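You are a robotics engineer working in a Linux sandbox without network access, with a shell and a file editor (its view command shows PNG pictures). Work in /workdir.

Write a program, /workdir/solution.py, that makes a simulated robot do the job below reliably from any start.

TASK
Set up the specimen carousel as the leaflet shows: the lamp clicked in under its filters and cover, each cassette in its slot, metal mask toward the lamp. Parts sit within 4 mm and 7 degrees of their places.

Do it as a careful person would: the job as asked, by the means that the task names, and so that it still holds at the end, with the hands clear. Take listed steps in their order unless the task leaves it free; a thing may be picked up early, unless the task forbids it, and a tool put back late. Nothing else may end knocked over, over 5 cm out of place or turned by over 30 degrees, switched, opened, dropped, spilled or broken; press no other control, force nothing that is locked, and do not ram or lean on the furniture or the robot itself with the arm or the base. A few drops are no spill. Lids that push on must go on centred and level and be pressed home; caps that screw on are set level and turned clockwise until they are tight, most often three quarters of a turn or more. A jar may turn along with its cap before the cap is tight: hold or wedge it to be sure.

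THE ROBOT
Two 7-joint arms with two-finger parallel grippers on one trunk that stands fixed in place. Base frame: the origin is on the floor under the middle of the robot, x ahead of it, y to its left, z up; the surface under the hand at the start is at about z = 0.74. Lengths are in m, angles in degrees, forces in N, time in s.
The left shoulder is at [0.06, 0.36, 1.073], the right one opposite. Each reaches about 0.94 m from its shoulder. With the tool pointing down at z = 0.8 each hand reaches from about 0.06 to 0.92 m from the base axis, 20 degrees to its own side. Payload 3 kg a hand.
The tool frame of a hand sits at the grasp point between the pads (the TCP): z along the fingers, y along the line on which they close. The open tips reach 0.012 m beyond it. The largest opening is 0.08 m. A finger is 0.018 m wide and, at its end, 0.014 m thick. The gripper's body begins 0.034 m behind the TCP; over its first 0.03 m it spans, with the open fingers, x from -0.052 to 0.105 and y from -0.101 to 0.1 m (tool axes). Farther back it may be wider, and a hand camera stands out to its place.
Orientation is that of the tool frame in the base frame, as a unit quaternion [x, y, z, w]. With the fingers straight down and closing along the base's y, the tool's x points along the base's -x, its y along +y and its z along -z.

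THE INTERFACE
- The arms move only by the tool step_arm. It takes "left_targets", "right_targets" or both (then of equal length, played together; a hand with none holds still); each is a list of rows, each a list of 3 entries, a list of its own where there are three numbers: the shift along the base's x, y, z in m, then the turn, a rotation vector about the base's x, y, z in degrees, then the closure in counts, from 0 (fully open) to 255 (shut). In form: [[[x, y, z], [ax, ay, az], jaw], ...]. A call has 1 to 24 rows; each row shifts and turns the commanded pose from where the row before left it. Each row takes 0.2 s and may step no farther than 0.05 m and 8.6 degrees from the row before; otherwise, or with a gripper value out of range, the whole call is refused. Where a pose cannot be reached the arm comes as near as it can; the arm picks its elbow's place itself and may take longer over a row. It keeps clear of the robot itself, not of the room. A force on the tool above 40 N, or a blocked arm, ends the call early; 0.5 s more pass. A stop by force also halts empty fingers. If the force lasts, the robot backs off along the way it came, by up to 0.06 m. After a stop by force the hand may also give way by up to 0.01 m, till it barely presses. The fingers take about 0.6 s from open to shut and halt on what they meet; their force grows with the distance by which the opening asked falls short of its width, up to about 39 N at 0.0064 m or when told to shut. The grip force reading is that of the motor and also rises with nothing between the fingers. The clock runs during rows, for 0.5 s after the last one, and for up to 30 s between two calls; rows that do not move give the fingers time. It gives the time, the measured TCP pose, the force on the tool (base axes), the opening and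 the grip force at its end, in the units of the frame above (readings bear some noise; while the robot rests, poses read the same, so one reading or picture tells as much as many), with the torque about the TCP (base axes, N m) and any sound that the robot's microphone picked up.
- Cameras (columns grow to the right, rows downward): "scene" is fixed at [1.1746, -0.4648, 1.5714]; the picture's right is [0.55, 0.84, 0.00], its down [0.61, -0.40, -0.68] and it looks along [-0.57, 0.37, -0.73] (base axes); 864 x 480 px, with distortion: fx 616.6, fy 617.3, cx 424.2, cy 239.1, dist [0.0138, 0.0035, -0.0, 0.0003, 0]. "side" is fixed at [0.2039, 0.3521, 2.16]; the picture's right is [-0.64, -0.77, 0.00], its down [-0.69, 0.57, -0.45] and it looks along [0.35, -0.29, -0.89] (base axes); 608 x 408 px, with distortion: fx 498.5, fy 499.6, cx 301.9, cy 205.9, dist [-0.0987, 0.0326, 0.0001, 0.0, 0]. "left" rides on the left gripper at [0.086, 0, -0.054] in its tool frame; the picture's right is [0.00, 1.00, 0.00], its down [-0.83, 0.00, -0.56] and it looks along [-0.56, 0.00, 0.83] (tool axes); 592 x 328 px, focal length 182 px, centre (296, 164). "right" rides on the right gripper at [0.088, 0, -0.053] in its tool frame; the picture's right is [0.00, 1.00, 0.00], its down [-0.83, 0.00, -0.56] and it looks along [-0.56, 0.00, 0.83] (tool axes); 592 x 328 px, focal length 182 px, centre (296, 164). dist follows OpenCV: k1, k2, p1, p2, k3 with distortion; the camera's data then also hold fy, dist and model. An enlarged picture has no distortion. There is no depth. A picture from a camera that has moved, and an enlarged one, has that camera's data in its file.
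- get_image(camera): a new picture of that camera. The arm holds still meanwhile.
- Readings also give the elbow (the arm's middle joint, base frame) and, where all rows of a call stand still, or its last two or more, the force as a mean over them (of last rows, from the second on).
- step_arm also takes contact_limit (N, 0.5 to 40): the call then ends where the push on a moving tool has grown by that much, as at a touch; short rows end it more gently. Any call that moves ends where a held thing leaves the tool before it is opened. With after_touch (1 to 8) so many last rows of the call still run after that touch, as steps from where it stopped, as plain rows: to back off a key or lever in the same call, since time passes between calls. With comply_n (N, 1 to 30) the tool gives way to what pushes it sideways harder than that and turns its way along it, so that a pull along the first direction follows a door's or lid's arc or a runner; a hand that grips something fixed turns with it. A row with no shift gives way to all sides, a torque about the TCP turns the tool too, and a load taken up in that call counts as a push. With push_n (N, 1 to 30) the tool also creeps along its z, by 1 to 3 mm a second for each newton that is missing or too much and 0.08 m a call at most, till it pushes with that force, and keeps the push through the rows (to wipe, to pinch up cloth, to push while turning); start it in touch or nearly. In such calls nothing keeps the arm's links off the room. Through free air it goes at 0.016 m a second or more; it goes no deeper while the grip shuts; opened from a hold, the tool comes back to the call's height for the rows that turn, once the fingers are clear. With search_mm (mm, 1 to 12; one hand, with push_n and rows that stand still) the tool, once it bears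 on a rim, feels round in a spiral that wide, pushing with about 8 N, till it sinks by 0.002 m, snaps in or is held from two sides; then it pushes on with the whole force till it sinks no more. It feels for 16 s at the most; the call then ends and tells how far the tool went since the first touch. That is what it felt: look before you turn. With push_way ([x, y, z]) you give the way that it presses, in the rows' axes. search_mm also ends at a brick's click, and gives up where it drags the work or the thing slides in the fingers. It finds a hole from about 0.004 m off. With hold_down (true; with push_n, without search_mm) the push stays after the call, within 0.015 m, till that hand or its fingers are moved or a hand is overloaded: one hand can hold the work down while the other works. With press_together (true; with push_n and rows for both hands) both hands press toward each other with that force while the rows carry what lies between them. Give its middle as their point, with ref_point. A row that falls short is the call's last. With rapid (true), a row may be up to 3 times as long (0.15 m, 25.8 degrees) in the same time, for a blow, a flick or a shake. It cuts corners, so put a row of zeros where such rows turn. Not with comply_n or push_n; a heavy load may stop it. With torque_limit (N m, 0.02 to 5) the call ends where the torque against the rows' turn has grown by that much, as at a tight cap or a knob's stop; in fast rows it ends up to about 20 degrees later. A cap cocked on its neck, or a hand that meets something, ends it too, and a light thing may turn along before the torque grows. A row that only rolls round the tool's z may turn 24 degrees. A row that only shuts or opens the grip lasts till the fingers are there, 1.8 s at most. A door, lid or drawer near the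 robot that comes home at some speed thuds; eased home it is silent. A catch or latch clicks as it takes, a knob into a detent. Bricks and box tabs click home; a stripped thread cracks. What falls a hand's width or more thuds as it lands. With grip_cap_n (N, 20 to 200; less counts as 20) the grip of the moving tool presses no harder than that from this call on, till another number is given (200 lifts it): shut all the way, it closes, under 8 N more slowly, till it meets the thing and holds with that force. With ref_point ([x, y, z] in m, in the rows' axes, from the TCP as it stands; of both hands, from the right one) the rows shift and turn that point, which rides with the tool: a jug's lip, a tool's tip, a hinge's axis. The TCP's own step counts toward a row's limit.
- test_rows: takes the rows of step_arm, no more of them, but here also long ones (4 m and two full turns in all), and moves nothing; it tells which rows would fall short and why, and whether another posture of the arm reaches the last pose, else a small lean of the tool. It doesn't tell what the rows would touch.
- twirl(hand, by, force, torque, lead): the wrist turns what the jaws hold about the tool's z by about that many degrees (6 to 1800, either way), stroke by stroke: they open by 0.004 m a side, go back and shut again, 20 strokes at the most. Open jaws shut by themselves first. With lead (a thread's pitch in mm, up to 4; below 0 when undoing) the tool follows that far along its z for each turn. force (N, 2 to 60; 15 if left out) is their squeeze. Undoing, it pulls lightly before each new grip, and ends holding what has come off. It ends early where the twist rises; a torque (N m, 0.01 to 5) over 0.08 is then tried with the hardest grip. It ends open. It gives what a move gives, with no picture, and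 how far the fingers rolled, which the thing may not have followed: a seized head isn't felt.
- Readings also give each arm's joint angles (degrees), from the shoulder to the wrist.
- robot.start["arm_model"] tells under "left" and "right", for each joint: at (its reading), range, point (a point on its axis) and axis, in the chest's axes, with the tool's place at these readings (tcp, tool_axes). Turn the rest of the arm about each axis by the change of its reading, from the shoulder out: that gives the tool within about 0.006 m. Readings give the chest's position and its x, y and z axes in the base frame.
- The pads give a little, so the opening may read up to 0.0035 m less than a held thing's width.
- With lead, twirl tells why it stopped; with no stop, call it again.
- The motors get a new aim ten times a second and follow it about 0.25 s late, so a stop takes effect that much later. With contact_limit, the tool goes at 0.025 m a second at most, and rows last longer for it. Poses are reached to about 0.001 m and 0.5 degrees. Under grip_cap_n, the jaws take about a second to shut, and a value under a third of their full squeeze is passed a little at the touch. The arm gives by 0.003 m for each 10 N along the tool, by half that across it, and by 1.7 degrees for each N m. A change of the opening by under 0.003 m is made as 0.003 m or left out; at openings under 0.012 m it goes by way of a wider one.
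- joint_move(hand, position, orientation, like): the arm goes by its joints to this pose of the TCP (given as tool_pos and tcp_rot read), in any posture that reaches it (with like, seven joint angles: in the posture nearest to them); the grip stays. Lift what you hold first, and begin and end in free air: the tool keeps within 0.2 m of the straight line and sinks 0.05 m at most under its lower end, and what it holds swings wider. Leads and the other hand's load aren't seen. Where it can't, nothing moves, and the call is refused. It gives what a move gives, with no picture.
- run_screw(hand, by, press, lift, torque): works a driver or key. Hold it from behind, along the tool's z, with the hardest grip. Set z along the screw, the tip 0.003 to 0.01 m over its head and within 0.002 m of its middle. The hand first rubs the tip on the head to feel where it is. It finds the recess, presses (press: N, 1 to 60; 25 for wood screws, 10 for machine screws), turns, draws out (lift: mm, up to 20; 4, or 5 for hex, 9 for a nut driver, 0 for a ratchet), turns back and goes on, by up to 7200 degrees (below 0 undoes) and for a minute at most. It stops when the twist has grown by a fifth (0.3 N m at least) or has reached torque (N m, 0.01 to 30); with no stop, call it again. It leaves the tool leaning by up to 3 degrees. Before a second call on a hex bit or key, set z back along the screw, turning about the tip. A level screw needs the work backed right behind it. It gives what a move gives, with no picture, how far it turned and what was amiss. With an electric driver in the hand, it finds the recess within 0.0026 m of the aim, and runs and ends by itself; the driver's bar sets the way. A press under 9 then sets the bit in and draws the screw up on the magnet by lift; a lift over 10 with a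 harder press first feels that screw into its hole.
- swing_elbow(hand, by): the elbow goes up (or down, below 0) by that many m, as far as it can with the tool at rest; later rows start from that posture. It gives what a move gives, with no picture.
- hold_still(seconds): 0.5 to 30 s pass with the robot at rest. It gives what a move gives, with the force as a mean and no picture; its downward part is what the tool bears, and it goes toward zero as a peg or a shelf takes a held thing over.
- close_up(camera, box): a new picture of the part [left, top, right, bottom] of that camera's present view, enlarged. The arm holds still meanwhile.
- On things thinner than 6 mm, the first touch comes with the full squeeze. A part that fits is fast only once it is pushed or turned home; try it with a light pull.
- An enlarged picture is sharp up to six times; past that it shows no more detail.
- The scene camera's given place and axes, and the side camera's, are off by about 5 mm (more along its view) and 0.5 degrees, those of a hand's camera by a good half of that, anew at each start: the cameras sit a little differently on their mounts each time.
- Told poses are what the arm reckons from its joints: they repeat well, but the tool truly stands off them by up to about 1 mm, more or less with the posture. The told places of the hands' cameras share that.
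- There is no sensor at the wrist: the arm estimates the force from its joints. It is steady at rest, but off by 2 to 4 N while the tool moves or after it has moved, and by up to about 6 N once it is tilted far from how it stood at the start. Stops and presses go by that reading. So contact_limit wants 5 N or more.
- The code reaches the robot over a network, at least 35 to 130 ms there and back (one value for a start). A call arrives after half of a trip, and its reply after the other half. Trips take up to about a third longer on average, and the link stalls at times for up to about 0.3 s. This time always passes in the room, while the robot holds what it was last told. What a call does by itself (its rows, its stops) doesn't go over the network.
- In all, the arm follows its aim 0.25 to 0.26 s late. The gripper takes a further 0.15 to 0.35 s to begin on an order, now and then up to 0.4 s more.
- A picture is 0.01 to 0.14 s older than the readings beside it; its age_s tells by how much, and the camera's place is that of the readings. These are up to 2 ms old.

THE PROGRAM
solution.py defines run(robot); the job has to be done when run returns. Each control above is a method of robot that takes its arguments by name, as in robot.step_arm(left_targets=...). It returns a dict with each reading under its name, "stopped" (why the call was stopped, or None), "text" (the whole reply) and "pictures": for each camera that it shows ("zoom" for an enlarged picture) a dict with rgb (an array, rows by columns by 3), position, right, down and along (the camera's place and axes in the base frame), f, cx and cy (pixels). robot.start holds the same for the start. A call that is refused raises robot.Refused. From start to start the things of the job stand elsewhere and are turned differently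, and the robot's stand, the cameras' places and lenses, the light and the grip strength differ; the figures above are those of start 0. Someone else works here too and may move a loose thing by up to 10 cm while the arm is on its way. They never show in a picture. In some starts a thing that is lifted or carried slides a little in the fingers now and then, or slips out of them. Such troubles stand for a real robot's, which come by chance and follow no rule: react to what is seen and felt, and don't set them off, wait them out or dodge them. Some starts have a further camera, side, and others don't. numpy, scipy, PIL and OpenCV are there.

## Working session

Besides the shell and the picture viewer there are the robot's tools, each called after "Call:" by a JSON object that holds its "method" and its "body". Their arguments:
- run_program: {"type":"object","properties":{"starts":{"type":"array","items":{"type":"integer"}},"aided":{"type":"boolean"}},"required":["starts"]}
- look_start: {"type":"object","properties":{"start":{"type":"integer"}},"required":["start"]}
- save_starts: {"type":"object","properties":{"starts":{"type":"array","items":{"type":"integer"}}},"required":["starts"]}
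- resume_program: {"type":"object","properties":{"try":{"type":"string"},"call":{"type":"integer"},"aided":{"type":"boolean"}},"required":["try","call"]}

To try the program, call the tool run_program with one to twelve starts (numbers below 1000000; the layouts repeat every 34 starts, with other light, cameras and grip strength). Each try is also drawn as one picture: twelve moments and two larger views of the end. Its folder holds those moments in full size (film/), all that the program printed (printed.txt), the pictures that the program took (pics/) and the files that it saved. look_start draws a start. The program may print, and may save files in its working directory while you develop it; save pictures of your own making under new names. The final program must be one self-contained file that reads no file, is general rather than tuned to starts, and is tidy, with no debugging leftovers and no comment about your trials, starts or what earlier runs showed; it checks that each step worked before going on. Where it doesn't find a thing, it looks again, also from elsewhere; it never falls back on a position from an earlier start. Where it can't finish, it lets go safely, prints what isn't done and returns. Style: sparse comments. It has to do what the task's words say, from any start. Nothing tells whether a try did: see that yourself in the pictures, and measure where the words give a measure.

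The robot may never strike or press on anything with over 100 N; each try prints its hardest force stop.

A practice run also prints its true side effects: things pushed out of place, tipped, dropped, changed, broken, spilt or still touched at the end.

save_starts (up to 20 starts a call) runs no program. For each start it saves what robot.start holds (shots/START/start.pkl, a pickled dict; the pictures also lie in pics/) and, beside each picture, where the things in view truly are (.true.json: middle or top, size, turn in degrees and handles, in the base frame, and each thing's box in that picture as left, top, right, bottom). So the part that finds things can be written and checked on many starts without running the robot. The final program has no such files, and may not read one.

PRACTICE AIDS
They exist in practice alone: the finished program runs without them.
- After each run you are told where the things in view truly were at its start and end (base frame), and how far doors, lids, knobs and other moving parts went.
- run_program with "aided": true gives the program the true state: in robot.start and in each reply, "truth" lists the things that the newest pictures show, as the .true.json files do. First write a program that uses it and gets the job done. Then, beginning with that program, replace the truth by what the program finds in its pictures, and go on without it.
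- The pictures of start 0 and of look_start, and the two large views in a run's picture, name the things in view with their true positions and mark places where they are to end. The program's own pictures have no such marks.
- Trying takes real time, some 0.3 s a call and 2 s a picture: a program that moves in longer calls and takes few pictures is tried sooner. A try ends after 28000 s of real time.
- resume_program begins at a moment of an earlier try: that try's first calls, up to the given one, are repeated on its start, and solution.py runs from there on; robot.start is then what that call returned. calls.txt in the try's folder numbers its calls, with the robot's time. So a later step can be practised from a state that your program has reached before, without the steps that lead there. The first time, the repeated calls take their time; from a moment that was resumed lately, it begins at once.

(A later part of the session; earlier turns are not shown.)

```bash
cd /workdir && sed -n 1,400p src/g_job.py
```

```text
# ---------------------------------------------------------------- the job

# the leaflet: the cassettes counterclockwise from the red pointer, and the order in which they go in
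RING = ("black", "red", "green", "yellow", "purple", "orange", "blue", "pink", "teal")
ORDER = ("green", "red", "black", "orange", "purple", "yellow", "teal", "pink", "blue")
TRIES = 8


def blanket(height):
    return box((300, 1400), 1200, (0, height / MM))


class Job:
    def __init__(self, robot):
        self.arms = left, right = [Arm(robot, name) for name in ("left", "right")]
        left.other, right.other = right, left
        self.carousel = Part("carousel", carousel_shape())
        self.leaflet = Part("leaflet", leaflet_shape())
        self.rack = Part("rack", rack_shape())
        self.tower = [Part("lamp", lamp_shape(), pose(44 * MM * Z), 14, push=20),
                      Part("narrow filter", filter_shape("amber", 16.4, 95), pose(42 * MM * Z), 16),
                      Part("wide filter", filter_shape("sky", 25.5, 113), pose(34 * MM * Z), 9),
                      Part("cover", cover_shape(), pose(139 * MM * Z), 8)]
        self.cassettes = [Part(colour + " cassette", cassette_shape(colour),
                               SLOTS[RING.index(colour)] @ pose(34 * MM * Z) @ turn(Z, 180), 16) for colour in ORDER]
        self.parts = self.tower + self.cassettes
        self.things = [self.carousel, self.leaflet, self.rack] + self.parts
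        self.cloth, self.ground = join(), np.zeros((2, *GRID.shape[:2]))
        self.surveys = 0

    # ------------------------------------------------------------ getting about

    def loose(self, *but):
        held = [arm.held for arm in self.arms]
        return [part for part in self.parts if part.pose is not None and not part.seated and part not in [*held, *but]]

    def known(self, *but):
        return [thing for thing in self.things if thing.sure and thing not in but]

    def obstacles(self, *but):
        but = [arm.held for arm in self.arms] + list(but)
        return join(TABLE_TOP, *[thing.boxes for thing in self.things if thing not in but])

    def airspace(self):
        """What a hand keeps clear of on its way; it stays high until the tall things are found."""
        tall = self.carousel.sure and self.leaflet.pose is not None
        return join(self.obstacles(), blanket(TABLE + (0.04 if self.surveys and tall else 0.14 if tall else 0.28)))

    def go(self, arm, q):
        """Brings the arm to a posture, with the other arm out of the way unless that holds something."""
        if not arm.other.held:
            self.park(arm.other)
        if not self.travel(arm, q):
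            arm.shift(0.05 * Z)
            if not self.travel(arm, q):
                raise Trouble(f"no clear way for the {arm.name} arm")

    def travel(self, arm, q):
        if np.abs(q - arm.q).max() < 0.01:
            return True
        route = arm.route(q, join(self.airspace(), arm.other.boxes()))
        for posture in () if route is None else route:
            arm.swing_to(posture)
        return route is not None

    def park(self, arm):
        rest = np.r_[arm.rest[:6], np.clip(arm.q[6], -1.2, 1.2)]
        if np.abs(rest - arm.q).max() > 0.1 and not self.travel(arm, rest):
            arm.shift(0.05 * Z)
            self.travel(arm, rest)

    def withdraw(self):
        """After a mishap: opens the empty hands and draws them back from whatever they are near."""
        for arm in self.arms:
            try:
                if arm.shut and not arm.held:
                    arm.release()
                if clearance(arm.boxes(), join(self.airspace(), arm.other.boxes()))[0] < 0.015:
                    arm.line(raised(arm.tool, 0.05) if arm.held else backed(arm.tool, 0.05), touch=15)
            except Trouble as trouble:
                print(trouble)

    # ------------------------------------------------------------ looking

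    def in_the_way(self, arm):
        return join(arm.tool @ hand_boxes(arm.opening), arm.other.boxes(rigid=hand_boxes(arm.other.opening)))

    def look(self, arm, *points):
        return arm.camera.shoot(np.vstack(points), self.in_the_way(arm))

    def face(self, arm, point, towards, tilt, distance, lift=20):
        """Brings the camera to look at a point from above; whether that could be done."""
        along = heading(towards) * np.sin(np.radians(tilt)) - Z * np.cos(np.radians(tilt))
        axes = aligned(along, -heading(towards)) @ turn(Y, lift)[:3, :3]
        tool = pose(point - distance * along - axes @ arm.camera.mount[:3, 3], axes)
        postures, cost = follow(arm, [tool[None]], hand_boxes(arm.opening), self.airspace(), 0.015)
        try:
            if np.isfinite(cost[0]):
                self.go(arm, postures[0, 0])
        except Trouble as trouble:
            print(trouble)
            return False
        return np.isfinite(cost[0])

    def ring(self, arm, centre, distance=0.46):
        """Pictures of the table from four sides; from other sides each time."""
        turned = (37 * self.surveys + 45) % 90 - 45
        centre = np.r_[min(centre[0], 0.68), centre[1], TABLE + 0.01]
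        return [arm.camera.panorama(self.in_the_way(arm)) for towards in (80, 0, -90, -180)
                if self.face(arm, centre, (towards + turned) * arm.side, 24, distance)]

    def rings(self):
        return [view for arm in self.arms if not arm.held for view in self.ring(arm, (0.63, 0.23 * arm.side))]

    def set_carousel(self, at):
        self.carousel.place(pose(np.r_[at[:2, 3], TABLE]) @ turn(Z, azimuth(at[:3, 0])))
        for part in self.parts:
            if part.seated:
                part.place(self.carousel.pose @ part.seat)

    def calibrate(self, views):
        """Finds how the cameras truly sit on the hands, from near views of the carousel."""
        views = list(views)
        for arm in self.arms[::-1]:
            for towards, tilt in ((-150, 30), (-45, 40), (60, 30)):
                if self.face(arm, self.carousel.middle, towards * arm.side, tilt, 0.25):
                    views.append(self.look(arm, self.carousel.middle + CUBE * (0.08, 0.08, 0.01)))
        self.set_carousel(Fit(self.carousel.shape, self.carousel.pose, views, join(), UPRIGHT,
                              reaches=(7, 5, 4, 3, 2, 1.2, 0.8), cameras=[arm.camera for arm in self.arms]).pose)

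    def begin(self):
        for arm in self.arms:
            arm.shift(Z * max(0, TABLE + 0.34 - arm.tool[2, 3]))
        views = []
        for self.surveys in range(3):
            views += self.rings()
            for arm in self.arms:
                arm.camera.balance([view for view in views if view.camera is arm.camera])
            self.seek([self.carousel, self.leaflet], views)
            if self.carousel.sure and self.leaflet.sure:
                break
        self.surveys = 0
        if self.carousel.sure:
            self.calibrate(views)
            self.take_stock(views)

    def seek(self, things, views):
        """Searches the views for those of the things whose place isn't known; the clearest are settled first."""
        for count, good in ((8000, certain), (24000, certain), (24000, likely), (8000, possible)):
            for thing in things:
                if thing is self.rack:
                    self.seek_rack(views, count)
                elif not thing.sure and (good is not possible or thing in self.parts):
                    fit = self.likeliest(thing, views, count, thing.ghosts if good is possible else ())
                    if fit and good(fit):
                        (self.set_carousel if thing is self.carousel else thing.place)(fit.pose)

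    def likeliest(self, thing, views, count, ghosts):
        best = None
        for shape in thing.shape.guises:
            hints = join([] if thing.pose is None else thing.pose)
            if thing in self.cassettes and shape.upright and self.rack.sure:
                hints = join(hints, self.rack.pose @ RACK_STANDS)
            if not best or best.merit < 0.2:
                fit = Finder(shape, views, self.known()).anywhere(AREA, count, ghosts, hints)
                best = max(filter(None, (best, fit)), key=lambda fit: fit.merit, default=None)
        return best

    def seek_rack(self, views, count):
        """The rack is the blue tray among the cassettes."""
        middles = [part.middle for part in self.loose() if part in self.cassettes]
        if middles and not self.rack.sure:
            middle = np.median(middles, 0) if self.rack.pose is None else self.rack.middle
            fit = Finder(self.rack.shape, views, self.known()).anywhere(around(middle, 0.2), count)
            if fit and fit.quality > 0.25:
                self.rack.place(fit.pose)

    def recheck(self, thing, views):
        """Follows a thing that may have shifted, if the views show it."""
        fit = Finder(thing.looks, views, self.known(thing)).near(thing.pose)
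        if not borne_out(fit):
            thing.sure = thing.sure and fit.count <= 120 * len(views) ** 0.5
        elif len(views) > 1 or thing.off(fit.pose, 2 * MM if thing is self.rack else 3 * MM, 4):
            thing.place(fit.pose)

    def take_stock(self, views):
        colours = table_colours(views)
        self.ground = np.where(np.isnan(colours), self.ground, colours)
        self.cloth = cloth_boxes(self.ground[0])
        for thing in self.loose() + [self.rack]:
            if thing.sure:
                self.recheck(thing, views)
        held = [arm.held for arm in self.arms]
        order = [self.carousel] + self.cassettes[:-1] + self.tower + self.cassettes[-1:] + [self.rack]
        self.seek([thing for thing in order if thing not in held], views)
        self.surveys += 1

    def look_for(self, thing):
        """Looks round where a thing was last, then over the whole table."""
        free = [arm for arm in self.arms if not arm.held]
        for arm in self.arms:
            if arm.held:
                self.park(arm)
        if thing.last_seen is not None:
            arm = max(free, key=lambda arm: arm.side * thing.last_seen[1])
            self.take_stock(self.ring(arm, thing.last_seen, 0.38))
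        if not thing.sure:
            self.take_stock(self.rings())
        if not thing.sure:
            raise Trouble(f"the {thing.name} wasn't found")

    def sight(self, part, views):
        """Measures a part where it lies."""
        finder = Finder(part.looks, views, self.known(part))
        fit = finder.along(finder.near(part.pose), NEARBY)
        if not borne_out(fit) or fit.latest < 0.4 * fit.quality:
            part.sure = False
            part.ghosts.append(part.pose)
            raise Trouble(f"the {part.name} isn't where it was")
        part.place(fit.pose)

    def sight_load(self, arm, *views):
        """Measures how the hand holds its part, from its own view or the given ones; whether that could be done."""
        part = arm.held
        views = views or [self.look(arm, apply(part.pose, part.shape.corners))]
        fit = Finder(part.shape, views, self.known(part)).in_hand(arm.tool @ arm.taken, arm.tool)
        seen = fit.quality > (0.08 if part is self.tower[-1] else 0.2)  # the fingers hide most of the cover
        if seen:
            part.place(pose(fit.slips.get(views[0], 0 * Z)) @ fit.pose)
            arm.grip = inverse(arm.tool) @ part.pose
            if len(views) > 1 or part.off(arm.tool @ arm.taken, 3 * MM, 3):
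                arm.taken = arm.grip
        return seen

    def confirm_load(self, arm, *views):
        if not self.sight_load(arm, *views):
            arm.check(arm.pause())
            arm.held.sure = False
            raise Trouble(f"the {arm.held.name} can't be made out in the {arm.name} hand")

    def sight_carousel(self, arm, view):
        """The carousel's pose as this view has it."""
        known = self.known(self.carousel, *[part for part in self.parts if part.seated])
        finder = Finder(self.carousel.shape, [view], self.known(self.carousel))
        fit = finder.best([self.carousel.pose], LEVEL)
        if fit.quality < (0.3 if self.carousel.off(fit.pose, 2.5 * MM, 1.5) else 0.18):
            wide = arm.camera.panorama(self.in_the_way(arm))
            fit = Finder(self.carousel.shape, [wide], known).anywhere(around(self.carousel.middle, 0.22))
            self.carousel.sure = False
            if fit and likely(fit):
                self.set_carousel(fit.pose)
            raise Trouble("the carousel isn't where it was")
        self.set_carousel(fit.pose)
        return fit.pose

    # ------------------------------------------------------------ picking up

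    def seating_grips(self, arm, part):
        found = part.shape.grips[part.shape.grips["seats"]]
        found["cost"] += seat_tracks(arm, part, found["tool"], self.carousel.pose @ part.seat, self.obstacles(part))[2]
        return found

    def laying_grips(self, part):
        found = part.shape.grips
        found = found[angle((part.shape.laid[:, None] @ found["tool"])[..., :3, 2], -Z).min(0) < 35]
        return found[found["cost"] < found["cost"].min() + 1.2]

    def plan_pick(self, part, ends, fixed):
        """The best way to pick a part up, so that it gets into one of the arms' end grips:
        the cost, the arm, the grip, the room beside each finger and the postures; or None."""
        found, rooms = approachable(part, fixed, self.cloth)
        best = np.argsort(found["cost"] - 10 * found["seats"])[:250]
        found, rooms = found[best], rooms[best]
        plans = []
        for arm in self.arms if len(found) else ():
            own, others = ends[arm], ends[arm.other]
            others = others[np.argsort(others["cost"])[:12]]
            same = np.abs(found["tool"][:, None] - own["tool"]).max((2, 3)) < 1e-6
            direct = np.where(same, own["cost"], np.inf).min(1)
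            passed = HANDOVER + (crowding(found["tool"], others["tool"], found["width"].max()) + others["cost"]).min(1)
            cost = found["cost"] + np.minimum(DETOUR, np.minimum(direct, passed))
            tools = part.pose @ found["tool"]
            some = np.argsort(cost + 100 * arm.chain.beyond(tools))[:80]
            postures, strain = follow(arm, [tools[some], backed(tools[some])], join(), fixed, 5 * MM)
            cost = cost[some] + strain + travel(arm, postures[:, -1])
            k = cost.argmin()
            plans.append((cost[k], arm, found[some[k]], rooms[some[k]], postures[k]))
        return min((plan for plan in plans if np.isfinite(plan[0])), key=lambda plan: plan[0], default=None)

    def plan_nudge(self, part, ends, fixed, limit):
        """The best push that brings the cost of a pick under a limit: the arm, its track and the part's; or None."""
        plan = None
        for kind, point, way, length, lays in nudges(part, fixed):
            pushed = Part(part.name, part.shape).place(lays[-1])
            tracks = [(*pushing_track(arm, part, point, way, length, fixed, self.cloth), arm) for arm in self.arms]
            cost, tools, posture, arm = min(tracks, key=lambda track: track[0])
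            cost = NUDGE + cost / 2 + 10 * length + 3 * self.by_cloth(pushed.boxes, 0)
            cost += sum(setback for tried, setback in part.pushes if tried == kind)
            pick = cost < limit and self.plan_pick(pushed, ends, fixed)
            if pick and pick[0] + cost < limit:
                limit, plan = pick[0] + cost, (kind, arm, posture, tools, lays)
        return plan

    def blocker(self, part, ends, waiting):
        """A loose part that lies on this one or keeps the hands from it; or None."""
        others = self.loose(part, *waiting)
        on_top = [other for other in others if covers(other, part)]
        if on_top:
            return max(on_top, key=lambda other: other.middle[2])
        plan = self.plan_pick(part, ends, self.obstacles(part))
        if plan and plan[0] < 7:
            return None
        free = self.plan_pick(part, ends, self.obstacles(part, *others))
        if not free or plan and plan[0] < free[0] + 4:
            return None
        tool = part.pose @ free[2]["tool"]
        hand = join(tool, backed(tool, 0.03), backed(tool))[:, None] @ hand_boxes(free[2]["width"] + 2 * free[3])
        return min(others, key=lambda other: clearance(hand, other.boxes).min())

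    def examine(self, arm, part, doubted):
        """Measures a part and its neighbours from near by; gives the view, unless all had to be looked for anew."""
        wide = self.look(arm, part.middle + CUBE * (0.11, 0.11, 0.01))
        views = [self.look(arm, apply(part.pose, part.shape.corners), part.middle + CUBE * 0.03)]
        self.sight(part, views)
        neighbours = [other for other in self.loose(part) + [self.rack] if other.sure
                      and size((other.middle - part.middle)[:2]) < 0.06 + other.shape.radius]
        for other in neighbours:
            self.recheck(other, [wide])
        if all(other.sure or other in doubted for other in neighbours):
            return views
        doubted += neighbours
        self.take_stock(self.ring(arm, part.middle, 0.38))
        return []

    def nudge(self, part, ends, waiting, limit):
        """Pushes a lying cassette to where the fingers get at it better, or puts aside what hinders that;
        whether there was a way."""
        if part not in self.cassettes or abs(part.pose[2, 0]) < 0.6 or len(part.pushes) >= 6:
            return False
        others = self.loose(part, *waiting)
        for fixed in (self.obstacles(part), self.obstacles(part, *others))[:1 + bool(others)]:
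            plan = self.plan_nudge(part, ends, fixed, limit)
            if plan:
                break
        else:
            return False
        (kind, arm, posture, tools, lays), before = plan, part.pose
        swept = join(join(tools, raised(tools, 0.04))[:, None] @ hand_boxes(0), lays[5:, None] @ part.shape.boxes)
        hindrance = min(others, key=lambda other: clearance(swept[None], other.boxes)[0], default=None)
        if len(fixed) < len(self.obstacles(part)) and clearance(swept[None], hindrance.boxes)[0] < 0:
            self.move(hindrance, waiting + [part])
            return True
        self.go(arm, posture)
        if self.examine(arm, part, []) and not part.off(before, 4 * MM, 6):
            part.pushes.append((kind, 1.5))
            rack = self.rack.pose
            self.push(arm, part.pose @ inverse(before) @ tools)
            part.place(lays[-1])
            part.sure, part.misses, part.ghosts = False, [], []
            self.look_for(part)
            if rack is not None and self.rack.off(rack, 8 * MM, 4):
                part.pushes[-1] = kind, np.inf
        return True

    def push(self, arm, tools):
        start, end = tools[0], pose((tools[-1] - tools[0])[:3, 3] * (1, 1, 0))
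        arm.set_jaws(0)
        arm.line(raised(start, 0.025), touch=10, must=True)
        if arm.line(start, step=0.004, touch=6)["stopped"]:
            arm.shift(0.7 * MM * Z)
        if (arm.tool - start)[2, 3] < 3 * MM:
            arm.line(end @ arm.tool, step=0.005, touch=8)
            arm.shift(-3 * MM * unit(end[:3, 3]), touch=8)
        arm.shift(0.06 * Z)
        arm.set_jaws(0.04)

    def pick(self, part, ends, waiting):
        """Picks a part up, having put aside what is in the way."""
        views, doubted, pushable = [], [], True
        for _ in range(20):
            blocker = self.blocker(part, ends, waiting)
            if blocker:
                self.move(blocker, waiting + [part])
                views = []
                continue
            plan = self.plan_pick(part, ends, self.obstacles(part))
            if pushable and (not plan or views and plan[2]["cost"] > AWKWARD):
                pushable = self.nudge(part, ends, waiting, plan[0] if plan else np.inf)
                if pushable:
                    views = []
                    continue
            if not plan:
                part.sure = False
                raise Trouble(f"no hand gets at the {part.name}")
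            _, arm, grip, room, postures = plan
            gap, tilt = apart(backed(part.pose @ grip["tool"]), arm.tool)
            arm.set_jaws(grip["width"] + 2 * room)
            if views and views[-1].camera is arm.camera and gap < 0.03 and tilt < 20:
                break
            self.go(arm, postures[-1])
```

```bash
cd /workdir && sed -n 401,740p src/g_job.py
```

```text
            views = self.examine(arm, part, doubted)
        else:
            raise Trouble(f"the {part.name} doesn't come free")
        self.close_on(arm, part, grip, views)
        self.lift_out(arm)

    def close_on(self, arm, part, grip, views):
        if differ(backed(part.pose @ grip["tool"]), arm.tool, 4 * MM, 3):
            arm.line(backed(part.pose @ grip["tool"]))
        arm.line(backed(part.pose @ grip["tool"], 0.03), touch=10, must=True)
        before = part.pose
        self.sight(part, views[-1:] + [self.look(arm, apply(part.pose, part.shape.corners))])
        if part.off(before, 6 * MM, 8):
            raise Trouble(f"the {part.name} has shifted")
        tool = part.pose @ grip["tool"]
        arm.line(backed(tool, 0.024))
        if arm.line(tool, step=0.004, touch=7)["stopped"]:
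            arm.line(backed(arm.tool, 0.7 * MM))
        if (tool - arm.tool)[:3, 3] @ tool[:3, 2] > grip["spare"] + 0.5 * MM or not arm.grasp(grip["width"]):
            part.misses.append(tool)
            part.sure = len(part.misses) % 3 > 0
            raise Trouble(f"the fingers missed the {part.name}")
        arm.hold(part)

    def lift_out(self, arm):
        part, lay = arm.held, arm.held.pose
        if not part.stands:
            rise, slide = way_out(arm, join(self.obstacles(), self.cloth))
            if slide.any():
                arm.shift(rise, step=0.005)
                arm.shift(slide, step=0.005, touch=10)
        arm.shift(0.025 * (part.pose[:3, 2] if part.stands else Z), step=0.006)
        arm.shift(0.045 * Z, step=0.015)
        if self.by_cloth(lay @ part.shape.boxes, 0.012):
            self.untangle(arm, lay)
        self.sight_load(arm)

    def by_cloth(self, boxes, gap):
        return clearance(raised(boxes, 0.015)[None], self.cloth, 0.05)[0] < gap

    def trails_cloth(self, arm):
        """Whether the other hand, looking from the side, sees cloth hang from the held part."""
        below = apply(arm.held.pose, arm.held.shape.corners)
        below[:, 2] = below[:, 2].min() - 0.025
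        towards = azimuth(below[0] - (0.45, -0.15 * arm.side, 0))
        if not any(self.face(arm.other, below.mean(0), towards + by, 75, distance, 34)
                   for distance in (0.45, 0.6) for by in (0, 25, -25)):
            return False
        view = self.look(arm.other, below.mean(0) + CUBE * (0.1, 0.1, 0.05))
        across = below.mean(0) + np.arange(-0.08, 0.08, MM)[:, None] * view.pose[:3, 0]
        return (MATCH[PAINT["teal"], colour_codes(view.colours(view.project(across)[None]))] > 0.5).sum() > 8

    def untangle(self, arm, lay):
        """Cloth can catch on a part that lay in it. It is shaken off over its own place, the caught end down."""
        part, low, before = arm.held, None, arm.tool
        heap = np.average(self.cloth[:, :3, 3], 0, self.cloth[:, 1, 1])
        near, far = sorted([0 * Z, part.shape.height * Z], key=lambda end: size(apply(lay, end) - heap))
        arm.shift(0.08 * Z)
        for stroke in (0.148, 0.148, 0.22, 0.22, 0.22, 0.29, 0.29):
            if not self.trails_cloth(arm):
                break
            if low is None:
                end, way = apply(part.pose, near), unit(part.pose[:3, :3] @ (near - far))
                spot = apply(lay, near) + 0.045 * unit(heap - apply(lay, near))
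                spot[2] = TABLE + 0.08
                tools = pose(spot) @ turn(unit(np.cross(Z, way)), np.arange(45, -1, -15)) @ pose(-end) @ arm.tool
                _, cost = follow(arm, [tools, raised(tools, 0.15)], join(), self.obstacles(), MM)
                low = tools[np.isfinite(cost).argmax()] if np.isfinite(cost).any() else before
                for other in self.loose():
                    other.sure = other.sure and not self.by_cloth(other.boxes, 0.03)
            arm.line(low)
            arm.shake(stroke)
            arm.line(raised(low, 0.1))

    # ------------------------------------------------------------ passing on and putting down

    def hand_over(self, giver, takes):
        """Passes the held part to the other hand; whether there was a way."""
        plan = meeting(giver, takes, self.airspace())
        if not plan:
            return False
        (grip, gives, gets), part, taker = plan, giver.held, giver.other
        self.go(giver, gives[0])
        taker.set_jaws(grip["width"] + 16 * MM)
        self.go(taker, gets[-1])
        for distance in (BACK, 0.03):
            tool = part.pose @ grip["tool"]
            if distance < BACK:
                taker.line(backed(tool, distance))
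            corners = apply(part.pose, part.shape.corners)
            self.confirm_load(giver, self.look(taker, corners), self.look(giver, corners))
            if differ(tool, part.pose @ grip["tool"], 0.012, 12):
                raise Trouble(f"the {part.name} has shifted in the {giver.name} hand")
        tool = part.pose @ grip["tool"]
        taker.line(backed(tool, 0.016))
        taker.line(tool, step=0.004, touch=7)
        for short in (0, 2 * MM, 3.5 * MM):
            if short:
                taker.line(backed(tool, short))
            if apart(backed(tool, short), taker.tool)[0] < 3 * MM and taker.grasp(grip["width"]):
                break
            taker.set_jaws(grip["width"] + 16 * MM)
        else:
            taker.line(backed(taker.tool))
            part.sure = False
            raise Trouble(f"the {taker.name} hand missed the {part.name}")
        giver.release(6 * MM)
        part.pose = backed(taker.tool, -short) @ inverse(grip["tool"])
        taker.hold(part)
        giver.line(backed(giver.tool), step=0.02)
        corners = apply(part.pose, part.shape.corners)
        self.sight_load(taker, self.look(taker, corners), self.look(giver, corners))
        return True

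    def free_spots(self):
        """Bare places on the table, those in both arms' reach first."""
        spots = GRID[11:56:3, 20:-20:3].reshape(-1, 3)
        taken = np.vstack([GRID[self.ground[1] <= 0.5]] + [part.middle for part in self.loose()])
        spots = spots[size(spots[:, None, :2] - taken[:, :2]).min(1) > 0.075]
        room = clearance(pose(spots)[:, None] @ drum(75, (2, 150)), self.obstacles()[1:], 0.05)
        order = np.argsort(size((spots - (0.42, 0, TABLE)) * (1.3, 1, 0)) - 2 * room)
        return spots[order][room[order] > 0][:60]

    def put_down(self, arm):
        """Puts the held part on a free place; whether there was one."""
        plan = resting_track(arm, self.free_spots(), join(self.obstacles(), self.seats(self.parts)))
        if not plan:
            return False
        (tool, postures), part, grip = plan, arm.held, arm.grip
        self.go(arm, postures[-1])
        if part.sure and self.sight_load(arm) and not differ(grip, arm.grip, 5 * MM, 6):
            arm.line(raised(tool, 0.02))
        if not arm.line(raised(tool, 0.005), step=0.004, touch=6)["stopped"]:
            arm.line(raised(tool, -0.008 if part.shape.is_round else 1.5 * MM), step=0.0012, touch=6)
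        arm.release()
        part.place(part.pose)
        arm.line(backed(arm.tool, 0.02), step=0.01)
        arm.shift(0.06 * Z)
        self.sight(part, [self.look(arm, apply(part.pose, part.shape.corners))])
        return True

    # ------------------------------------------------------------ seating

    def line_up(self, arm, turned):
        """The tool's pose that puts the held part on its seat, from one picture of both."""
        part = arm.held
        place = self.carousel.pose @ part.seat
        view = self.look(arm, apply(part.pose, part.shape.corners), apply(place, CUBE * (0.03, 0.03, 0)),
                         self.carousel.middle + CUBE * (0.04, 0.04, 0))
        self.confirm_load(arm, view)
        goal = self.sight_carousel(arm, view) @ part.seat @ turned @ inverse(arm.grip)
        if size((goal - arm.tool)[:2, 3]) > 0.02 or apart(goal, arm.tool)[1] > 8:
            raise Trouble(f"the {part.name} has shifted in the hand")
        return goal

    def seat(self, arm):
        """Sets the held part in its place; whether the arm reaches it with this grip."""
        part = arm.held
        (turned,), (postures,), (cost,) = seat_tracks(arm, part, inverse(arm.grip)[None],
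                                                      self.carousel.pose @ part.seat, self.obstacles())
        if not np.isfinite(cost) or angle(arm.grip[:3, 2], -Z) > 40:
            return False
        self.go(arm, postures[-1])
        goal = self.line_up(arm, turned)
        hover = (arm.tool - goal)[2, 3]
        arm.line(raised(goal, hover))
        try:
            arm.line(raised(goal, part.mouth + 7 * MM), step=0.005, touch=9)
            for height in (5, 4):
                goal = self.line_up(arm, turned)
                arm.line(raised(goal, part.mouth + height * MM), touch=9)
            self.press_home(arm, goal)
        except Trouble:
            if arm.held:
                arm.shift(Z * (hover - (arm.tool - goal)[2, 3]), step=0.01)
            raise
        self.leave(arm, turned)
        return True

    def leave(self, arm, turned):
        """Lets go of a part on its seat, and sets it upright again if it comes to lean."""
        part, found = arm.held, arm.held.shape.grips
        grip = found[np.abs(found["tool"] @ arm.grip - np.eye(4)).sum((1, 2)).argmin()]
        for again in (True, True, False):
            place = self.carousel.pose @ part.seat
            goal = place @ turned @ inverse(arm.grip)
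            if size((goal - arm.tool)[:2, 3]) > 0.7 * MM and part in self.cassettes:
                arm.line(raised(goal, (arm.tool - goal)[2, 3]), step=0.002, touch=8)
            arm.release()
            arm.line(backed(arm.tool, 0.02), step=0.007)
            arm.shift(0.04 * Z)
            view = self.inspect(arm, part)
            if not (again and part in self.cassettes and part.sure and part.off(place, 2.7 * MM, 3.5)
                    and not part.off(place, 5 * MM, 7)):
                break
            self.close_on(arm, part, grip, [view])
        if not part.sure or not self.settle(part):
            self.look_for(part)
            if not self.settle(part):
                part.sure = True
                raise Trouble(f"the {part.name} doesn't sit right")

    def press_home(self, arm, goal):
        part = arm.held

        def to_go():
            return (arm.tool - goal)[2, 3]

        def press(force):
            return arm.line(raised(goal, -(4 + 0.7 * force) * MM), step=0.002, touch=force)["text"]

        sounds = press(part.push)
        if to_go() > 0.4 * part.mouth:
            part.misses.append(goal)
            if len(part.misses) % 2:
                raise Trouble(f"the {part.name} didn't go in")
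            reply = arm.pause(4, push_n=part.push + 3, search_mm=4, push_way=[0, 0, -1])
            arm.check(reply)
            sounds += reply["text"]
        if to_go() > 0.4 * part.mouth:
            raise Trouble(f"the {part.name} didn't go home")
        if part is self.tower[0] and "heard" not in sounds and "heard" not in press(32):
            raise Trouble(f"the {part.name} didn't click in")

    def inspect(self, arm, part):
        """Measures how a part stands on its seat; gives the view."""
        place = self.carousel.pose @ part.seat
        view = self.look(arm, apply(place, part.shape.corners), self.carousel.middle + CUBE * (0.05, 0.05, 0))
        part.place(place)
        part.place(self.sight_carousel(arm, view) @ part.seat)
        fit = Finder(part.looks, [view], self.known(part)).near(part.pose)
        part.place(fit.pose)
        part.sure = fit.quality > 0.2
        return view

    def settle(self, part):
        """Counts a part as seated if it was seen in its place."""
        place = self.carousel.pose @ part.seat
        part.seated = part.sure = not part.off(place, 3.8 * MM, 6)
        if part.seated:
            part.place(place)
        return part.seated

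    # ------------------------------------------------------------ the whole

    def move(self, part, waiting=()):
        """Brings a part to its seat, or aside if other parts are waiting for it to be out of their way."""
        if not self.carousel.sure:
            self.look_for(self.carousel)
        laying = self.laying_grips(part)
        ends = {arm: laying if waiting else self.seating_grips(arm, part) for arm in self.arms}
        if not any(arm.held is part for arm in self.arms):
            if not part.sure:
                self.look_for(part)
            self.pick(part, ends, list(waiting))
        for _ in range(4):
            arm, = [arm for arm in self.arms if arm.held is part]
            if not waiting and self.seat(arm):
                return
            if not waiting and self.hand_over(arm, ends[arm.other]):
                continue
            if self.put_down(arm):
                return
            if not self.hand_over(arm, laying):
                break
        raise Trouble(f"no way on with the {part.name}")

    def let_go(self, keep=None):
        """Puts down what the hands hold."""
        for arm in self.arms:
            if arm.held and not (arm.held is keep and keep.sure):
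                self.move(arm.held, [self.carousel])

    def seats(self, parts):
        return join(*[self.carousel.pose @ part.seat @ part.shape.boxes for part in parts])

    def make_room(self):
        """Puts aside the parts that would be hard to get at by their turn, when the carousel has filled."""
        for part in self.loose():
            ahead = [other for other in self.parts[:self.parts.index(part)] if not other.seated]
            if ahead and part.sure and size(part.middle - self.carousel.middle) < 0.23:
                bare, ends = self.obstacles(*self.loose()), dict.fromkeys(self.arms, self.laying_grips(part))
                now, then = [(self.plan_pick(part, ends, fixed) or [30])[0]
                             for fixed in (bare, join(bare, self.seats(ahead)))]
                if then > min(max(now + 1, 4), 9):
                    self.move(part, [self.carousel])

    def install(self, part):
        for arm in self.arms:
            arm.chain.shunned.clear()
        for attempt in range(TRIES):
            if part.seated:
                return
            try:
                self.let_go(keep=part)
                if attempt < 3 and not any(arm.held for arm in self.arms):
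                    self.make_room()
                self.move(part)
            except Trouble as trouble:
                print(trouble)
                self.withdraw()

    def work(self):
        self.begin()
        for _ in range(2):
            for part in self.parts:
                below = self.tower[:self.tower.index(part)] if part in self.tower else []
                if self.carousel.pose is not None and all(other.seated for other in below):
                    self.install(part)

    def set_free(self, arm):
        """Empties a hand, if need be by lowering its load right where it is, and takes it out of the way."""
        if arm.held:
            arm.shift(Z * (TABLE - arm.tool[2, 3]), step=0.005, touch=6)
            arm.release()
            arm.line(backed(arm.tool), touch=15)
        self.park(arm)

    def finish(self):
        for step in (self.let_go, self.let_go, *[lambda arm=arm: self.set_free(arm) for arm in self.arms]):
            try:
                step()
            except Trouble as trouble:
                print(trouble)
                self.withdraw()
        missing = [part.name for part in self.parts if not part.seated]
        print("Not done: " + ", ".join(missing) if missing else "The carousel is set up.")


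def run(robot):
    job = Job(robot)
    try:
        job.work()
    except Trouble as trouble:
        print(trouble)
    job.finish()
```

```bash
cd /workdir && cat src/c_shapes.py | sed -n 1,342p
```

```text
# ---------------------------------------------------------------- colours and shapes

# hue (degrees), saturation and value of each paint, as corners of a trapezoid
ANY = (-2, -1, 400, 401)
PAINTS = {
    "red": ((340, 349, 368, 375), (0.35, 0.55, 2, 3), (0.15, 0.25, 2, 3)),
    "orange": ((8, 14, 32, 38), (0.35, 0.55, 2, 3), (0.3, 0.45, 2, 3)),
    "yellow": ((36, 42, 58, 70), (0.3, 0.5, 2, 3), (0.25, 0.4, 2, 3)),
    "green": ((85, 100, 145, 160), (0.15, 0.35, 2, 3), (0.1, 0.18, 2, 3)),
    "teal": ((160, 172, 192, 202), (0.2, 0.4, 2, 3), (0.12, 0.22, 2, 3)),
    "blue": ((208, 217, 238, 248), (0.3, 0.48, 2, 3), (0.08, 0.16, 2, 3)),
    "purple": ((248, 260, 290, 305), (0.2, 0.4, 2, 3), (0.1, 0.18, 2, 3)),
    "pink": ((305, 318, 345, 353), (0.12, 0.24, 0.6, 0.72), (0.3, 0.45, 2, 3)),
    "black": (ANY, (-2, -1, 0.3, 0.5), (-2, -1, 0.3, 0.45)),
    "ink": (ANY, (-2, -1, 0.15, 0.3), (-2, -1, 0.45, 0.62)),
    "metal": (ANY, (-2, -1, 0.16, 0.4), (0.25, 0.45, 2, 3)),
    "white": (ANY, (-2, -1, 0.2, 0.45), (0.3, 0.5, 2, 3)),
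    "amber": ((335, 378, 408, 425), (0.08, 0.3, 2, 3), (0.1, 0.2, 2, 3)),
    "sky": ((180, 192, 222, 240), (0.1, 0.25, 2, 3), (0.15, 0.3, 2, 3)),
}
PAINT = {name: k for k, name in enumerate(PAINTS)}


def paint_table():
    """How well each colour, at 6 bits a channel, matches each paint."""
    rgb = (np.indices((64, 64, 64)).reshape(3, 1, -1).T + 0.5) / 64
    hue, saturation, value = cv2.cvtColor(rgb.astype(np.float32), cv2.COLOR_RGB2HSV)[:, 0].T

    def band(x, corners):
        return np.interp(x, corners, [0, 1, 1, 0])

    return np.array([np.maximum(band(hue, h), band(hue + 360, h)) * band(saturation, s) * band(value, v)
                     for h, s, v in PAINTS.values()], np.float32)


MATCH = paint_table()
ALIKE = MATCH @ MATCH.T > 0.1 * np.minimum.outer(MATCH.sum(1), MATCH.sum(1))


class Solid:
    """An upright prism of one paint: its boxes, and points along its edges with the two faces that meet there."""

    def __init__(self, paint, corners, z, boxes, spacing=3):
        self.paint, self.boxes = PAINT[paint], boxes
        corners = np.c_[corners, np.zeros(len(corners))]
        ends = np.roll(corners, -1, 0)
        normals = np.cross(unit(ends - corners), Z)
        rows = []

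        def edge(a, b, first, second):
            count = max(1, int(size(b - a) / spacing))
            rows.extend([(a + (b - a) * (k + 0.5) / count) * MM, unit(b - a), first, second] for k in range(count))

        for k, (a, b) in enumerate(zip(corners, ends)):
            edge(a + z[1] * Z, b + z[1] * Z, Z, normals[k])
            edge(a + z[0] * Z, b + z[0] * Z, -Z, normals[k])
            if z[1] - z[0] > 2:
                edge(a + z[0] * Z, a + z[1] * Z, normals[k - 1], normals[k])
        self.edges = np.array(rows)
        self.crease = np.zeros(len(rows), bool)

    def moved(self, T):
        self.boxes = T @ self.boxes
        self.edges = self.edges @ T[:3, :3].T
        self.edges[:, 0] += T[:3, 3]
        return self


def block(paint, x, y, z, **options):
    (x0, x1), (y0, y1) = [(-r, r) if np.isscalar(r) else r for r in (x, y)]
    return Solid(paint, [(x0, y0), (x1, y0), (x1, y1), (x0, y1)], z, box(x, y, z), **options)


def cylinder(paint, radius, z, **options):
    facets = int(np.clip(2 * radius, 24, 64))
    corners = radius * heading(np.arange(facets) * 360 / facets)[:, :2]
    return Solid(paint, corners, z, drum(radius * 0.93, z), **options)


def rim(paint, radius, z, up=1, outward=1):
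    """The outer (or inner) edge of a round face that looks up (or down)."""
    face = cylinder(paint, radius, (z, z))
    face.edges = face.edges[face.edges[:, 2, 2] == up] * [[1], [1], [1], [outward]]
    face.crease, face.boxes = np.ones(len(face.edges), bool), join()
    return face


def spots(paint, normal, x, y, z, weight=1):
    """Points (mm) where a paint shows, on a face with that normal (zero: from all sides)."""
    points = np.array(list(itertools.product(*map(np.atleast_1d, (x, y, z)))), float) * MM
    return paint, points, np.broadcast_to(normal, points.shape), weight


def ring_spots(paint, radius, z, count=6, outward=0, up=0, arc=(0, 360), weight=1):
    ways = heading(np.arange(*arc, 360 / count))
    points = np.concatenate([radius * ways + height * Z for height in np.atleast_1d(z)]) * MM
    return paint, points, np.tile(outward * ways + up * Z, (np.size(z), 1)), weight


def placed(T, group):
    paint, points, normals, weight = group
    return paint, apply(T, points), normals @ T[:3, :3].T, weight


def spread(shift, swing):
    """Leeway for a pose: mm along the axes and degrees about them."""
    return np.r_[np.broadcast_to(shift, 3) * MM, np.radians(np.broadcast_to(swing, 3))]


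FREE = spread(8, 10)
NEARBY = spread(1.5, 3)
UPRIGHT = spread((10, 10, 0.1), (0.02, 0.02, 10))
LEVEL = spread((10, 10, 0.8), (0.2, 0.2, 10))
FROM_ABOVE = pose(axes=aligned(-Z, X))
GRIP = [("tool", float, (4, 4)), ("width", float), ("spare", float), ("cost", float), ("seats", bool)]
ROUND = dict.fromkeys(range(0, 180, 30), 0)
TOP_LEANS = {0: 0, -10: 0.15, 10: 0.15, -20: 0.5, 20: 0.5, -30: 1.5, 30: 1.5}
SIDE_LEANS = {side * (90 + lean): (lean / 28) ** 2 for side in (-1, 1) for lean in (-45, -30, -15, 0, 15, 30)}


def grips(width, heights, depths, leans, turns, seats=False, thickness=0):
    """Ways to hold a part across its axis, the tips going some mm past it. Each choice is given with its cost.
    On a flat part of that thickness, the tips have only so much to spare."""
    choices = np.array(list(itertools.product(*[c.items() for c in (heights, depths, leans, turns, {0: 0, 180: 0})])))
    height, depth, lean, about, flip = choices[..., 0].T
    found = np.zeros(len(choices), GRIP)
    found["spare"] = np.minimum(6, depth + thickness / 2 - 1.5 if thickness else 6) * MM
    depth = depth + (thickness > 0) * width / 2 * np.abs(np.sin(np.radians(about)))
    found["tool"] = (turn(Z, about) @ pose(height[:, None] * MM * Z) @ turn(Y, lean) @ FROM_ABOVE @ turn(Z, flip)
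                     @ pose((depth[:, None] * MM - TIP) * Z))
    found["width"], found["cost"], found["seats"] = width * MM, choices[..., 1].sum(1), seats
    return found


class Shape:
    """Solids for the fine fit, and groups of spots for the search; the first group's paint gives it away.

    A way to rest is its share, the tilt of the z axis, the roll about it and their spread (degrees), and the least and
    greatest height of the middle (mm).
    """

    def __init__(self, solids, groups, rests, height, holds=(), is_round=False):
        self.boxes = join(*[s.boxes for s in solids])
        self.edges = np.concatenate([s.edges for s in solids])
        self.crease = np.concatenate([s.crease for s in solids])
        self.paints = np.concatenate([np.full(len(s.edges), s.paint) for s in solids])
        self.painted = [(s.paint, s.boxes) for s in solids]
        self.groups, self.rests, self.height = groups, rests, height * MM
        self.telling = [row for group in groups for row in group if row[0] == groups[0][0][0]]
        self.middle = Z * self.height / 2
        self.flips = pose(self.middle) @ turn(np.r_[[Z], np.eye(3)], np.array([0, 180, 180, 180])) @ pose(-self.middle)
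        self.corners = apply(self.boxes, CUBE).reshape(-1, 3)
        self.radius = size(self.corners - self.middle).max()
        self.grips = np.concatenate([np.zeros(0, GRIP)] + [
            found[clearance(found["tool"][:, None] @ hand_boxes(found["width"][0] + 3 * MM), self.boxes) > 0]
            for found in holds])
        self.is_round, self.upright, self.reversible = is_round, len(rests) == 1, False
        self.leeway = UPRIGHT if self.upright else FREE
        self.play = spread(0.4, (2, 4, 1)) if is_round else spread((2, 0.5, 2), (5, 4, 3))
        self.variants = join() if self.upright else join(self.flips[:, None] @ pose(np.arange(-48, 49, 2)[:, None] * MM * Z))
        self.standing, self.guises, self.underlay, self.push_points = self, [self], 0, []
        self.turns = turn(Z, np.arange(0, 360, 30))
        self.laid = pose()[None] if is_round else pose(4.5 * MM * Z) @ turn(Y, np.array([-90, 90])) @ pose(-self.middle)


def cassette_shape(colour):
    solids = [block("metal", 2.8, 15.5, (0.5, 19.2)), block("metal", 2.8, 18.75, (19.2, 97.7)),
              block(colour, (2.8, 3.3), 16.9, (22, 96.5)), block(colour, (-3.3, -2.8), 16.9, (22, 96.5)),
              block("metal", (2.8, 5.25), 18.75, (48.2, 71.6)), block(colour, 5.45, 12.8, (96.5, 112))]
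    back, front = -X, X
    faces = [[spots(colour, back, -3.3, (-13, 13), z), spots(colour, front, 3.3, (-13, 13), z)]
             for z in ((25, 34, 43), (75, 83, 92))]
    faces += [[spots(colour, back, -3.3, (-10, 10), (52, 68)), spots("metal", front, 5.3, (-10, 10), (52, 68))]]
    groups = faces + [[spots("metal", back, -2.8, y, (25, 47, 69, 92)), spots("metal", front, 2.8, y, (26, 42, 75, 92)),
                       spots("metal", np.sign(y) * Y, 0, y, (25, 47, 69, 92))] for y in (-18, 18)]
    groups += [[spots(colour, 0 * X, 0, (-9, 9), (100, 109))],
               [spots("metal", back, -2.8, (-11, 11), (3, 18)), spots("metal", front, 2.8, (-11, 11), (3, 18))]]
    tab = [[spots(colour, Z, (-3, 3), (-10, 0, 10), 112)], [spots("metal", Z, 0, (-16.5, 16.5), 97.7)]]
    if colour != "blue":
        groups += [[spots("no " + colour, side, 3.3 * side[0], y, z) for side in (back, front)
                    for y, z in (((-17, 17), 104), (0, (12, 118)))]]
        tab += [[spots("no " + colour, Z, 0, (-22, 22), 112)]]
    depths, rolls = {-0.5: 2.5, 1.5: 1, 3.5: 0.3, 7: 0}, {0: 0, -10: 0.5, 10: 0.5, -20: 1.5, 20: 1.5}
    holds = [grips(25.6, {106.5: 0}, {5.5 - abs(lean) / 15: 0}, {lean: cost}, {0: 0}, seats=True)
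             for lean, cost in TOP_LEANS.items()]
    holds += [grips(37.5, {z: ((z - 50) / 35) ** 2 for z in range(23, 96, 9)}, depths, SIDE_LEANS, rolls, thickness=5.6),
              grips(31, {2: 2.5, 8: 1.5}, depths, SIDE_LEANS, rolls, thickness=5.6),
              grips(25.6, {109: 1.5}, {-2: 2, 1: 0.5, 4: 0}, SIDE_LEANS, rolls, thickness=10),
              grips(6.6, {32: 1, 84: 1}, {-6: 0, -10: 1}, SIDE_LEANS, {90: 0})]
    shape = Shape(solids, groups, [(0.68, 90, 0, 9, 6, 28), (0.22, 55, 0, 30, 15, 70), (0.1, 90, 90, 9, 18, 28)], 112, holds)
    if colour == "blue":
        shape.guises.append(Shape(solids, groups[3:] + faces, shape.rests, 112))  # on a blue tray its metal tells
    top = block(colour, 5.45, 12.8, (96.5, 112), spacing=1.5)
    shape.standing = Shape(solids[1:-1] + [top], tab + faces, [(1, 0, 0, 0, 57, 62)], 112)
    shape.standing.leeway, shape.standing.variants = spread((10, 10, 3), (3, 3, 10)), shape.flips[[0, 3]]
    shape.guises.append(shape.standing)
    shape.push_points = [((x, side * y, z), -side * Y) for side in (-1, 1) for x, y, z in (
        (2.8, 15.5, 4), (2.8, 18.75, 30), (2.8, 18.75, 58), (2.8, 18.75, 86), (5.45, 12.8, 111))]
    shape.push_points += [((2.8, 0, 0.5), Z), ((5.45, 0, 112), -Z)]
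    shape.turns = turn(Y, np.array([-0.8]))  # set in leaning out a little, as the mask tips it inward
    return shape


def filter_shape(colour, radius, height):
    solids = [cylinder(colour, radius - 0.9, (7.3, height - 8)),
              cylinder("metal", radius, (0, 7.3)), cylinder("metal", radius, (height - 8, height))]
    solids += [rim("white", r, z, up, outward) for r, outward in ((radius, 1), (radius - 2.1, -1))
               for z, up in ((0, -1), (height, 1))]
    groups = [[ring_spots(colour, radius * 0.6, np.linspace(22, height - 22, 3), 4)],
              [ring_spots("no white", radius - 6, z, 6, up=up) for z, up in ((0, -1), (height, 1))],
              [ring_spots("no " + colour, radius + 4, (7, height), 6)] * (colour == "amber")
              + [ring_spots("metal", radius - 1.2, (7, height - 7), 8, outward=1)]]
    groups += [[ring_spots("white", radius - 1.2, z, 12, up=up, arc=(a, a + 120)) for z, up in ((0, -1), (height, 1))]
               + [ring_spots("metal", radius, (3.5, height - 3.5), 6, outward=1, arc=(a, a + 120), weight=0.2)]
               for a in (0, 120, 240)]
    holds = [grips(2 * radius - 1, {height - 7: 0}, {7: 0}, {0: 0, -15: 0.8, 15: 0.8}, ROUND, seats=True),
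             grips(2 * radius - 1.5, {height / 2: 0}, {8: 0}, SIDE_LEANS, ROUND)]
    rests = [(0.7, 0, 0, 1, height / 2, height / 2 + 6), (0.1, 180, 0, 1, height / 2, height / 2),
             (0.2, 90, 0, 6, radius, radius + 10)]
    shape = Shape(solids, groups, rests, height, holds, is_round=True)
    shape.reversible = True
    return shape


def lamp_shape():
    solids = [cylinder("white", 8.8, (0, 19.6)), cylinder("white", 7.75, (86, 92)), cylinder("white", 7.95, (71, 80)),
              rim("white", 7.5, 92)]
    groups = [[ring_spots("white", 4, 90, 6)], [ring_spots("white", 6, 19, 6)],
              [ring_spots("no white", 12, 92, 8)], [ring_spots("no white", 14, 17, 8)],
              [ring_spots("no white", 7.5, 83, 8, outward=1), ring_spots("no white", 9, (40, 60), 4, weight=0.3)]]
    holds = [grips(15.5, {85: 0}, {7: 0}, {0: 0, -15: 0.8, 15: 0.8}, ROUND, seats=True),
             grips(17.6, {10: 0}, {6: 0}, SIDE_LEANS, ROUND)]
    shape = Shape(solids, groups, [(0.7, 0, 0, 1, 50, 52), (0.3, 90, 0, 6, 9, 20)], 92, holds, is_round=True)
    shape.boxes = join(shape.boxes, drum(5, (20, 71), 2))
    return shape


def cover_shape():
    solids = [cylinder("metal", 21.2, (0, 9)), cylinder("metal", 26.6, (9, 12)), cylinder("black", 10.8, (12, 28))]
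    groups = [[ring_spots("black", 8, (20, 27), 6)]]
    groups += [[ring_spots("metal", r, 12, 9, up=1, arc=(a, a + 120)) for r in (17, 24)] for a in (0, 120, 240)]
    holds = [grips(21.6, {22: 0}, {5.5: 0}, {0: 0, -12: 0.8, 12: 0.8}, ROUND, seats=True),
             grips(53.2, {9: 0}, {5: 0}, dict.fromkeys(range(90, 271, 30), 0), ROUND)]
    shape = Shape(solids, groups, [(0.8, 0, 0, 3, 14, 20), (0.2, 120, 0, 40, 14, 28)], 28, holds, is_round=True)
    shape.play = spread(0.4, 0.3)
    return shape


SLOT_RADIUS = 76
SLOTS = [turn(Z, 20 + 40 * k) @ pose((SLOT_RADIUS * MM, 0, 0)) for k in range(9)]


def carousel_shape():
    solids = [block("black", 6.6, 19.05, (34, 50)).moved(T) for T in SLOTS]
    solids += [cylinder("metal", 93.4, (27, 34), spacing=8), cylinder("white", 12.5, (42, 57.8)),
               cylinder("metal", 20.3, (34, 42.5))]
    groups = [[spots("red", 0 * X, (87, 93), (-3, 3), 38)],
              [placed(T, spots("black", 0 * X, 0, (-14, 0, 14), 46)) for T in SLOTS],
              [ring_spots("metal", 50, 34, 9), ring_spots("metal", 79, 36, 9), ring_spots("metal", 11, 58, 4)]]
    shape = Shape(solids, groups, [(1, 0, 0, 0, 29, 29)], 58)
    shape.boxes = join(shape.boxes, drum(75, (0, 28)))
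    return shape


RACK_SLOTS = [pose((x * MM, y * MM, 0)) for x in (-75, 0, 75) for y in (-85, 0, 85)]
RACK_STANDS = join([T @ pose(5 * MM * Z) @ turn(Z, a) for T in RACK_SLOTS for a in (-90, 90)])


def rack_shape():
    solids = [block("blue", 120, 130, (0, 8), spacing=6)]
    solids += [block("blue", 19, 6.5, (19, 20)).moved(T) for T in RACK_SLOTS]
    sides = [[(x, y) for y in range(-110, 111, 44)] for x in (-114, 114)]
    sides += [[(x, y) for x in range(-100, 101, 40)] for y in (-124, 124)]
    groups = [[spots("blue", 0 * X, x, y, 5) for side in sides for x, y in side]]
    groups += [[spots("metal", 0 * X, x * 1.11, y * 1.1, 3) for x, y in side] for side in sides]
    shape = Shape(solids, groups, [(1, 0, 0, 0, 10, 10)], 20)
    rims = [turn(Z, a) @ box(x, (y - 3, y), (0, 9)) for a, x, y in ((0, 120, 130), (90, 130, 120), (180, 120, 130),
                                                                    (270, 130, 120))]
    shape.boxes = join(box(120, 130, (0, 5)), *rims, *[T @ box(19, 6.6, (5, 20)) for T in RACK_SLOTS])
    shape.painted, shape.underlay = [], 1 + len(rims)
    return shape


def leaflet_shape():
    board = pose((0, -96.5 * MM, 0)) @ turn(X, 60)
    plan, view = board @ pose((0.1, 0.047, 0)), board @ pose((-0.103, 0.045, 0))
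    solids = [block("metal", 210, (0, 301), (-2, 0), spacing=12).moved(board),
              cylinder("ink", 33.5, (0, 0.2)).moved(plan)]
    groups = [[placed(plan, ring_spots("ink", 20, 0, 8, up=1))], [placed(view, ring_spots("ink", 22, 0, 8, up=1))],
              [placed(plan, ring_spots("no ink", 42, 0, 10, up=1))], [placed(view, ring_spots("no ink", 50, 0, 8, up=1))],
              [placed(board, spots("no ink", Z, (-185, -30, 25, 185), (20, 70), 0))],
              [placed(plan, ring_spots("metal", 8, 0, 4, up=1))]]
    shape = Shape(solids, groups, [(1, 0, 0, 0, 132, 132)], 264)
    shape.painted = [(paint, solids[0].boxes) for paint in PAINT.values()]
    shape.boxes = join(board @ box(210, (0, 301), (-45, -1)), box(210, (-50, 98), (0, 60)),
                       box(210, (5, 70), (0, 170)))
    return shape


class Part:
    """A thing, and for a part its seat on the carousel, how deep that is (mm) and the push (N) that it takes."""

    def __init__(self, name, shape, seat=None, mouth=0, push=7):
        self.name, self.shape = name, shape
        self.seat, self.mouth, self.push = seat, mouth * MM, push
        self.pose, self.sure, self.seated = None, False, False
        self.last_seen, self.misses, self.pushes, self.ghosts = None, [], [], []

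    def place(self, at):
        """Takes a new pose; what a part's symmetry leaves open is kept as it was."""
        up = Z if self.pose is None or abs(at[2, 2]) > 0.9 else self.pose[:3, 2]
        if self.shape.reversible and at[:3, 2] @ up < 0:
            at = at @ self.shape.flips[1]
        if self.shape.is_round and self.pose is not None:
            at = pose(at[:3, 3], aligned(at[:3, 2], self.pose[:3, 0] + 1e-6))
        self.pose, self.sure = at, True
        self.last_seen = self.middle
        return self

    def lose(self):
        self.last_seen, self.pose, self.sure = self.middle, None, False

    def off(self, at, gap, tilt):
        """Whether it is farther than that (m, degrees) from a pose."""
        away, turned = apart(at, self.pose, self.shape.middle)
        return away > gap or (angle(at[:3, 2], self.pose[:3, 2]) if self.shape.is_round else turned) > tilt

    @property
    def stands(self):
        return angle(self.pose[:3, 2], Z) < 12

    @property
    def looks(self):
        return self.shape.standing if self.stands else self.shape

    @property
    def middle(self):
        return apply(self.pose, self.shape.middle)

    @property
    def boxes(self):
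        return join() if self.pose is None else self.pose @ self.shape.boxes
```

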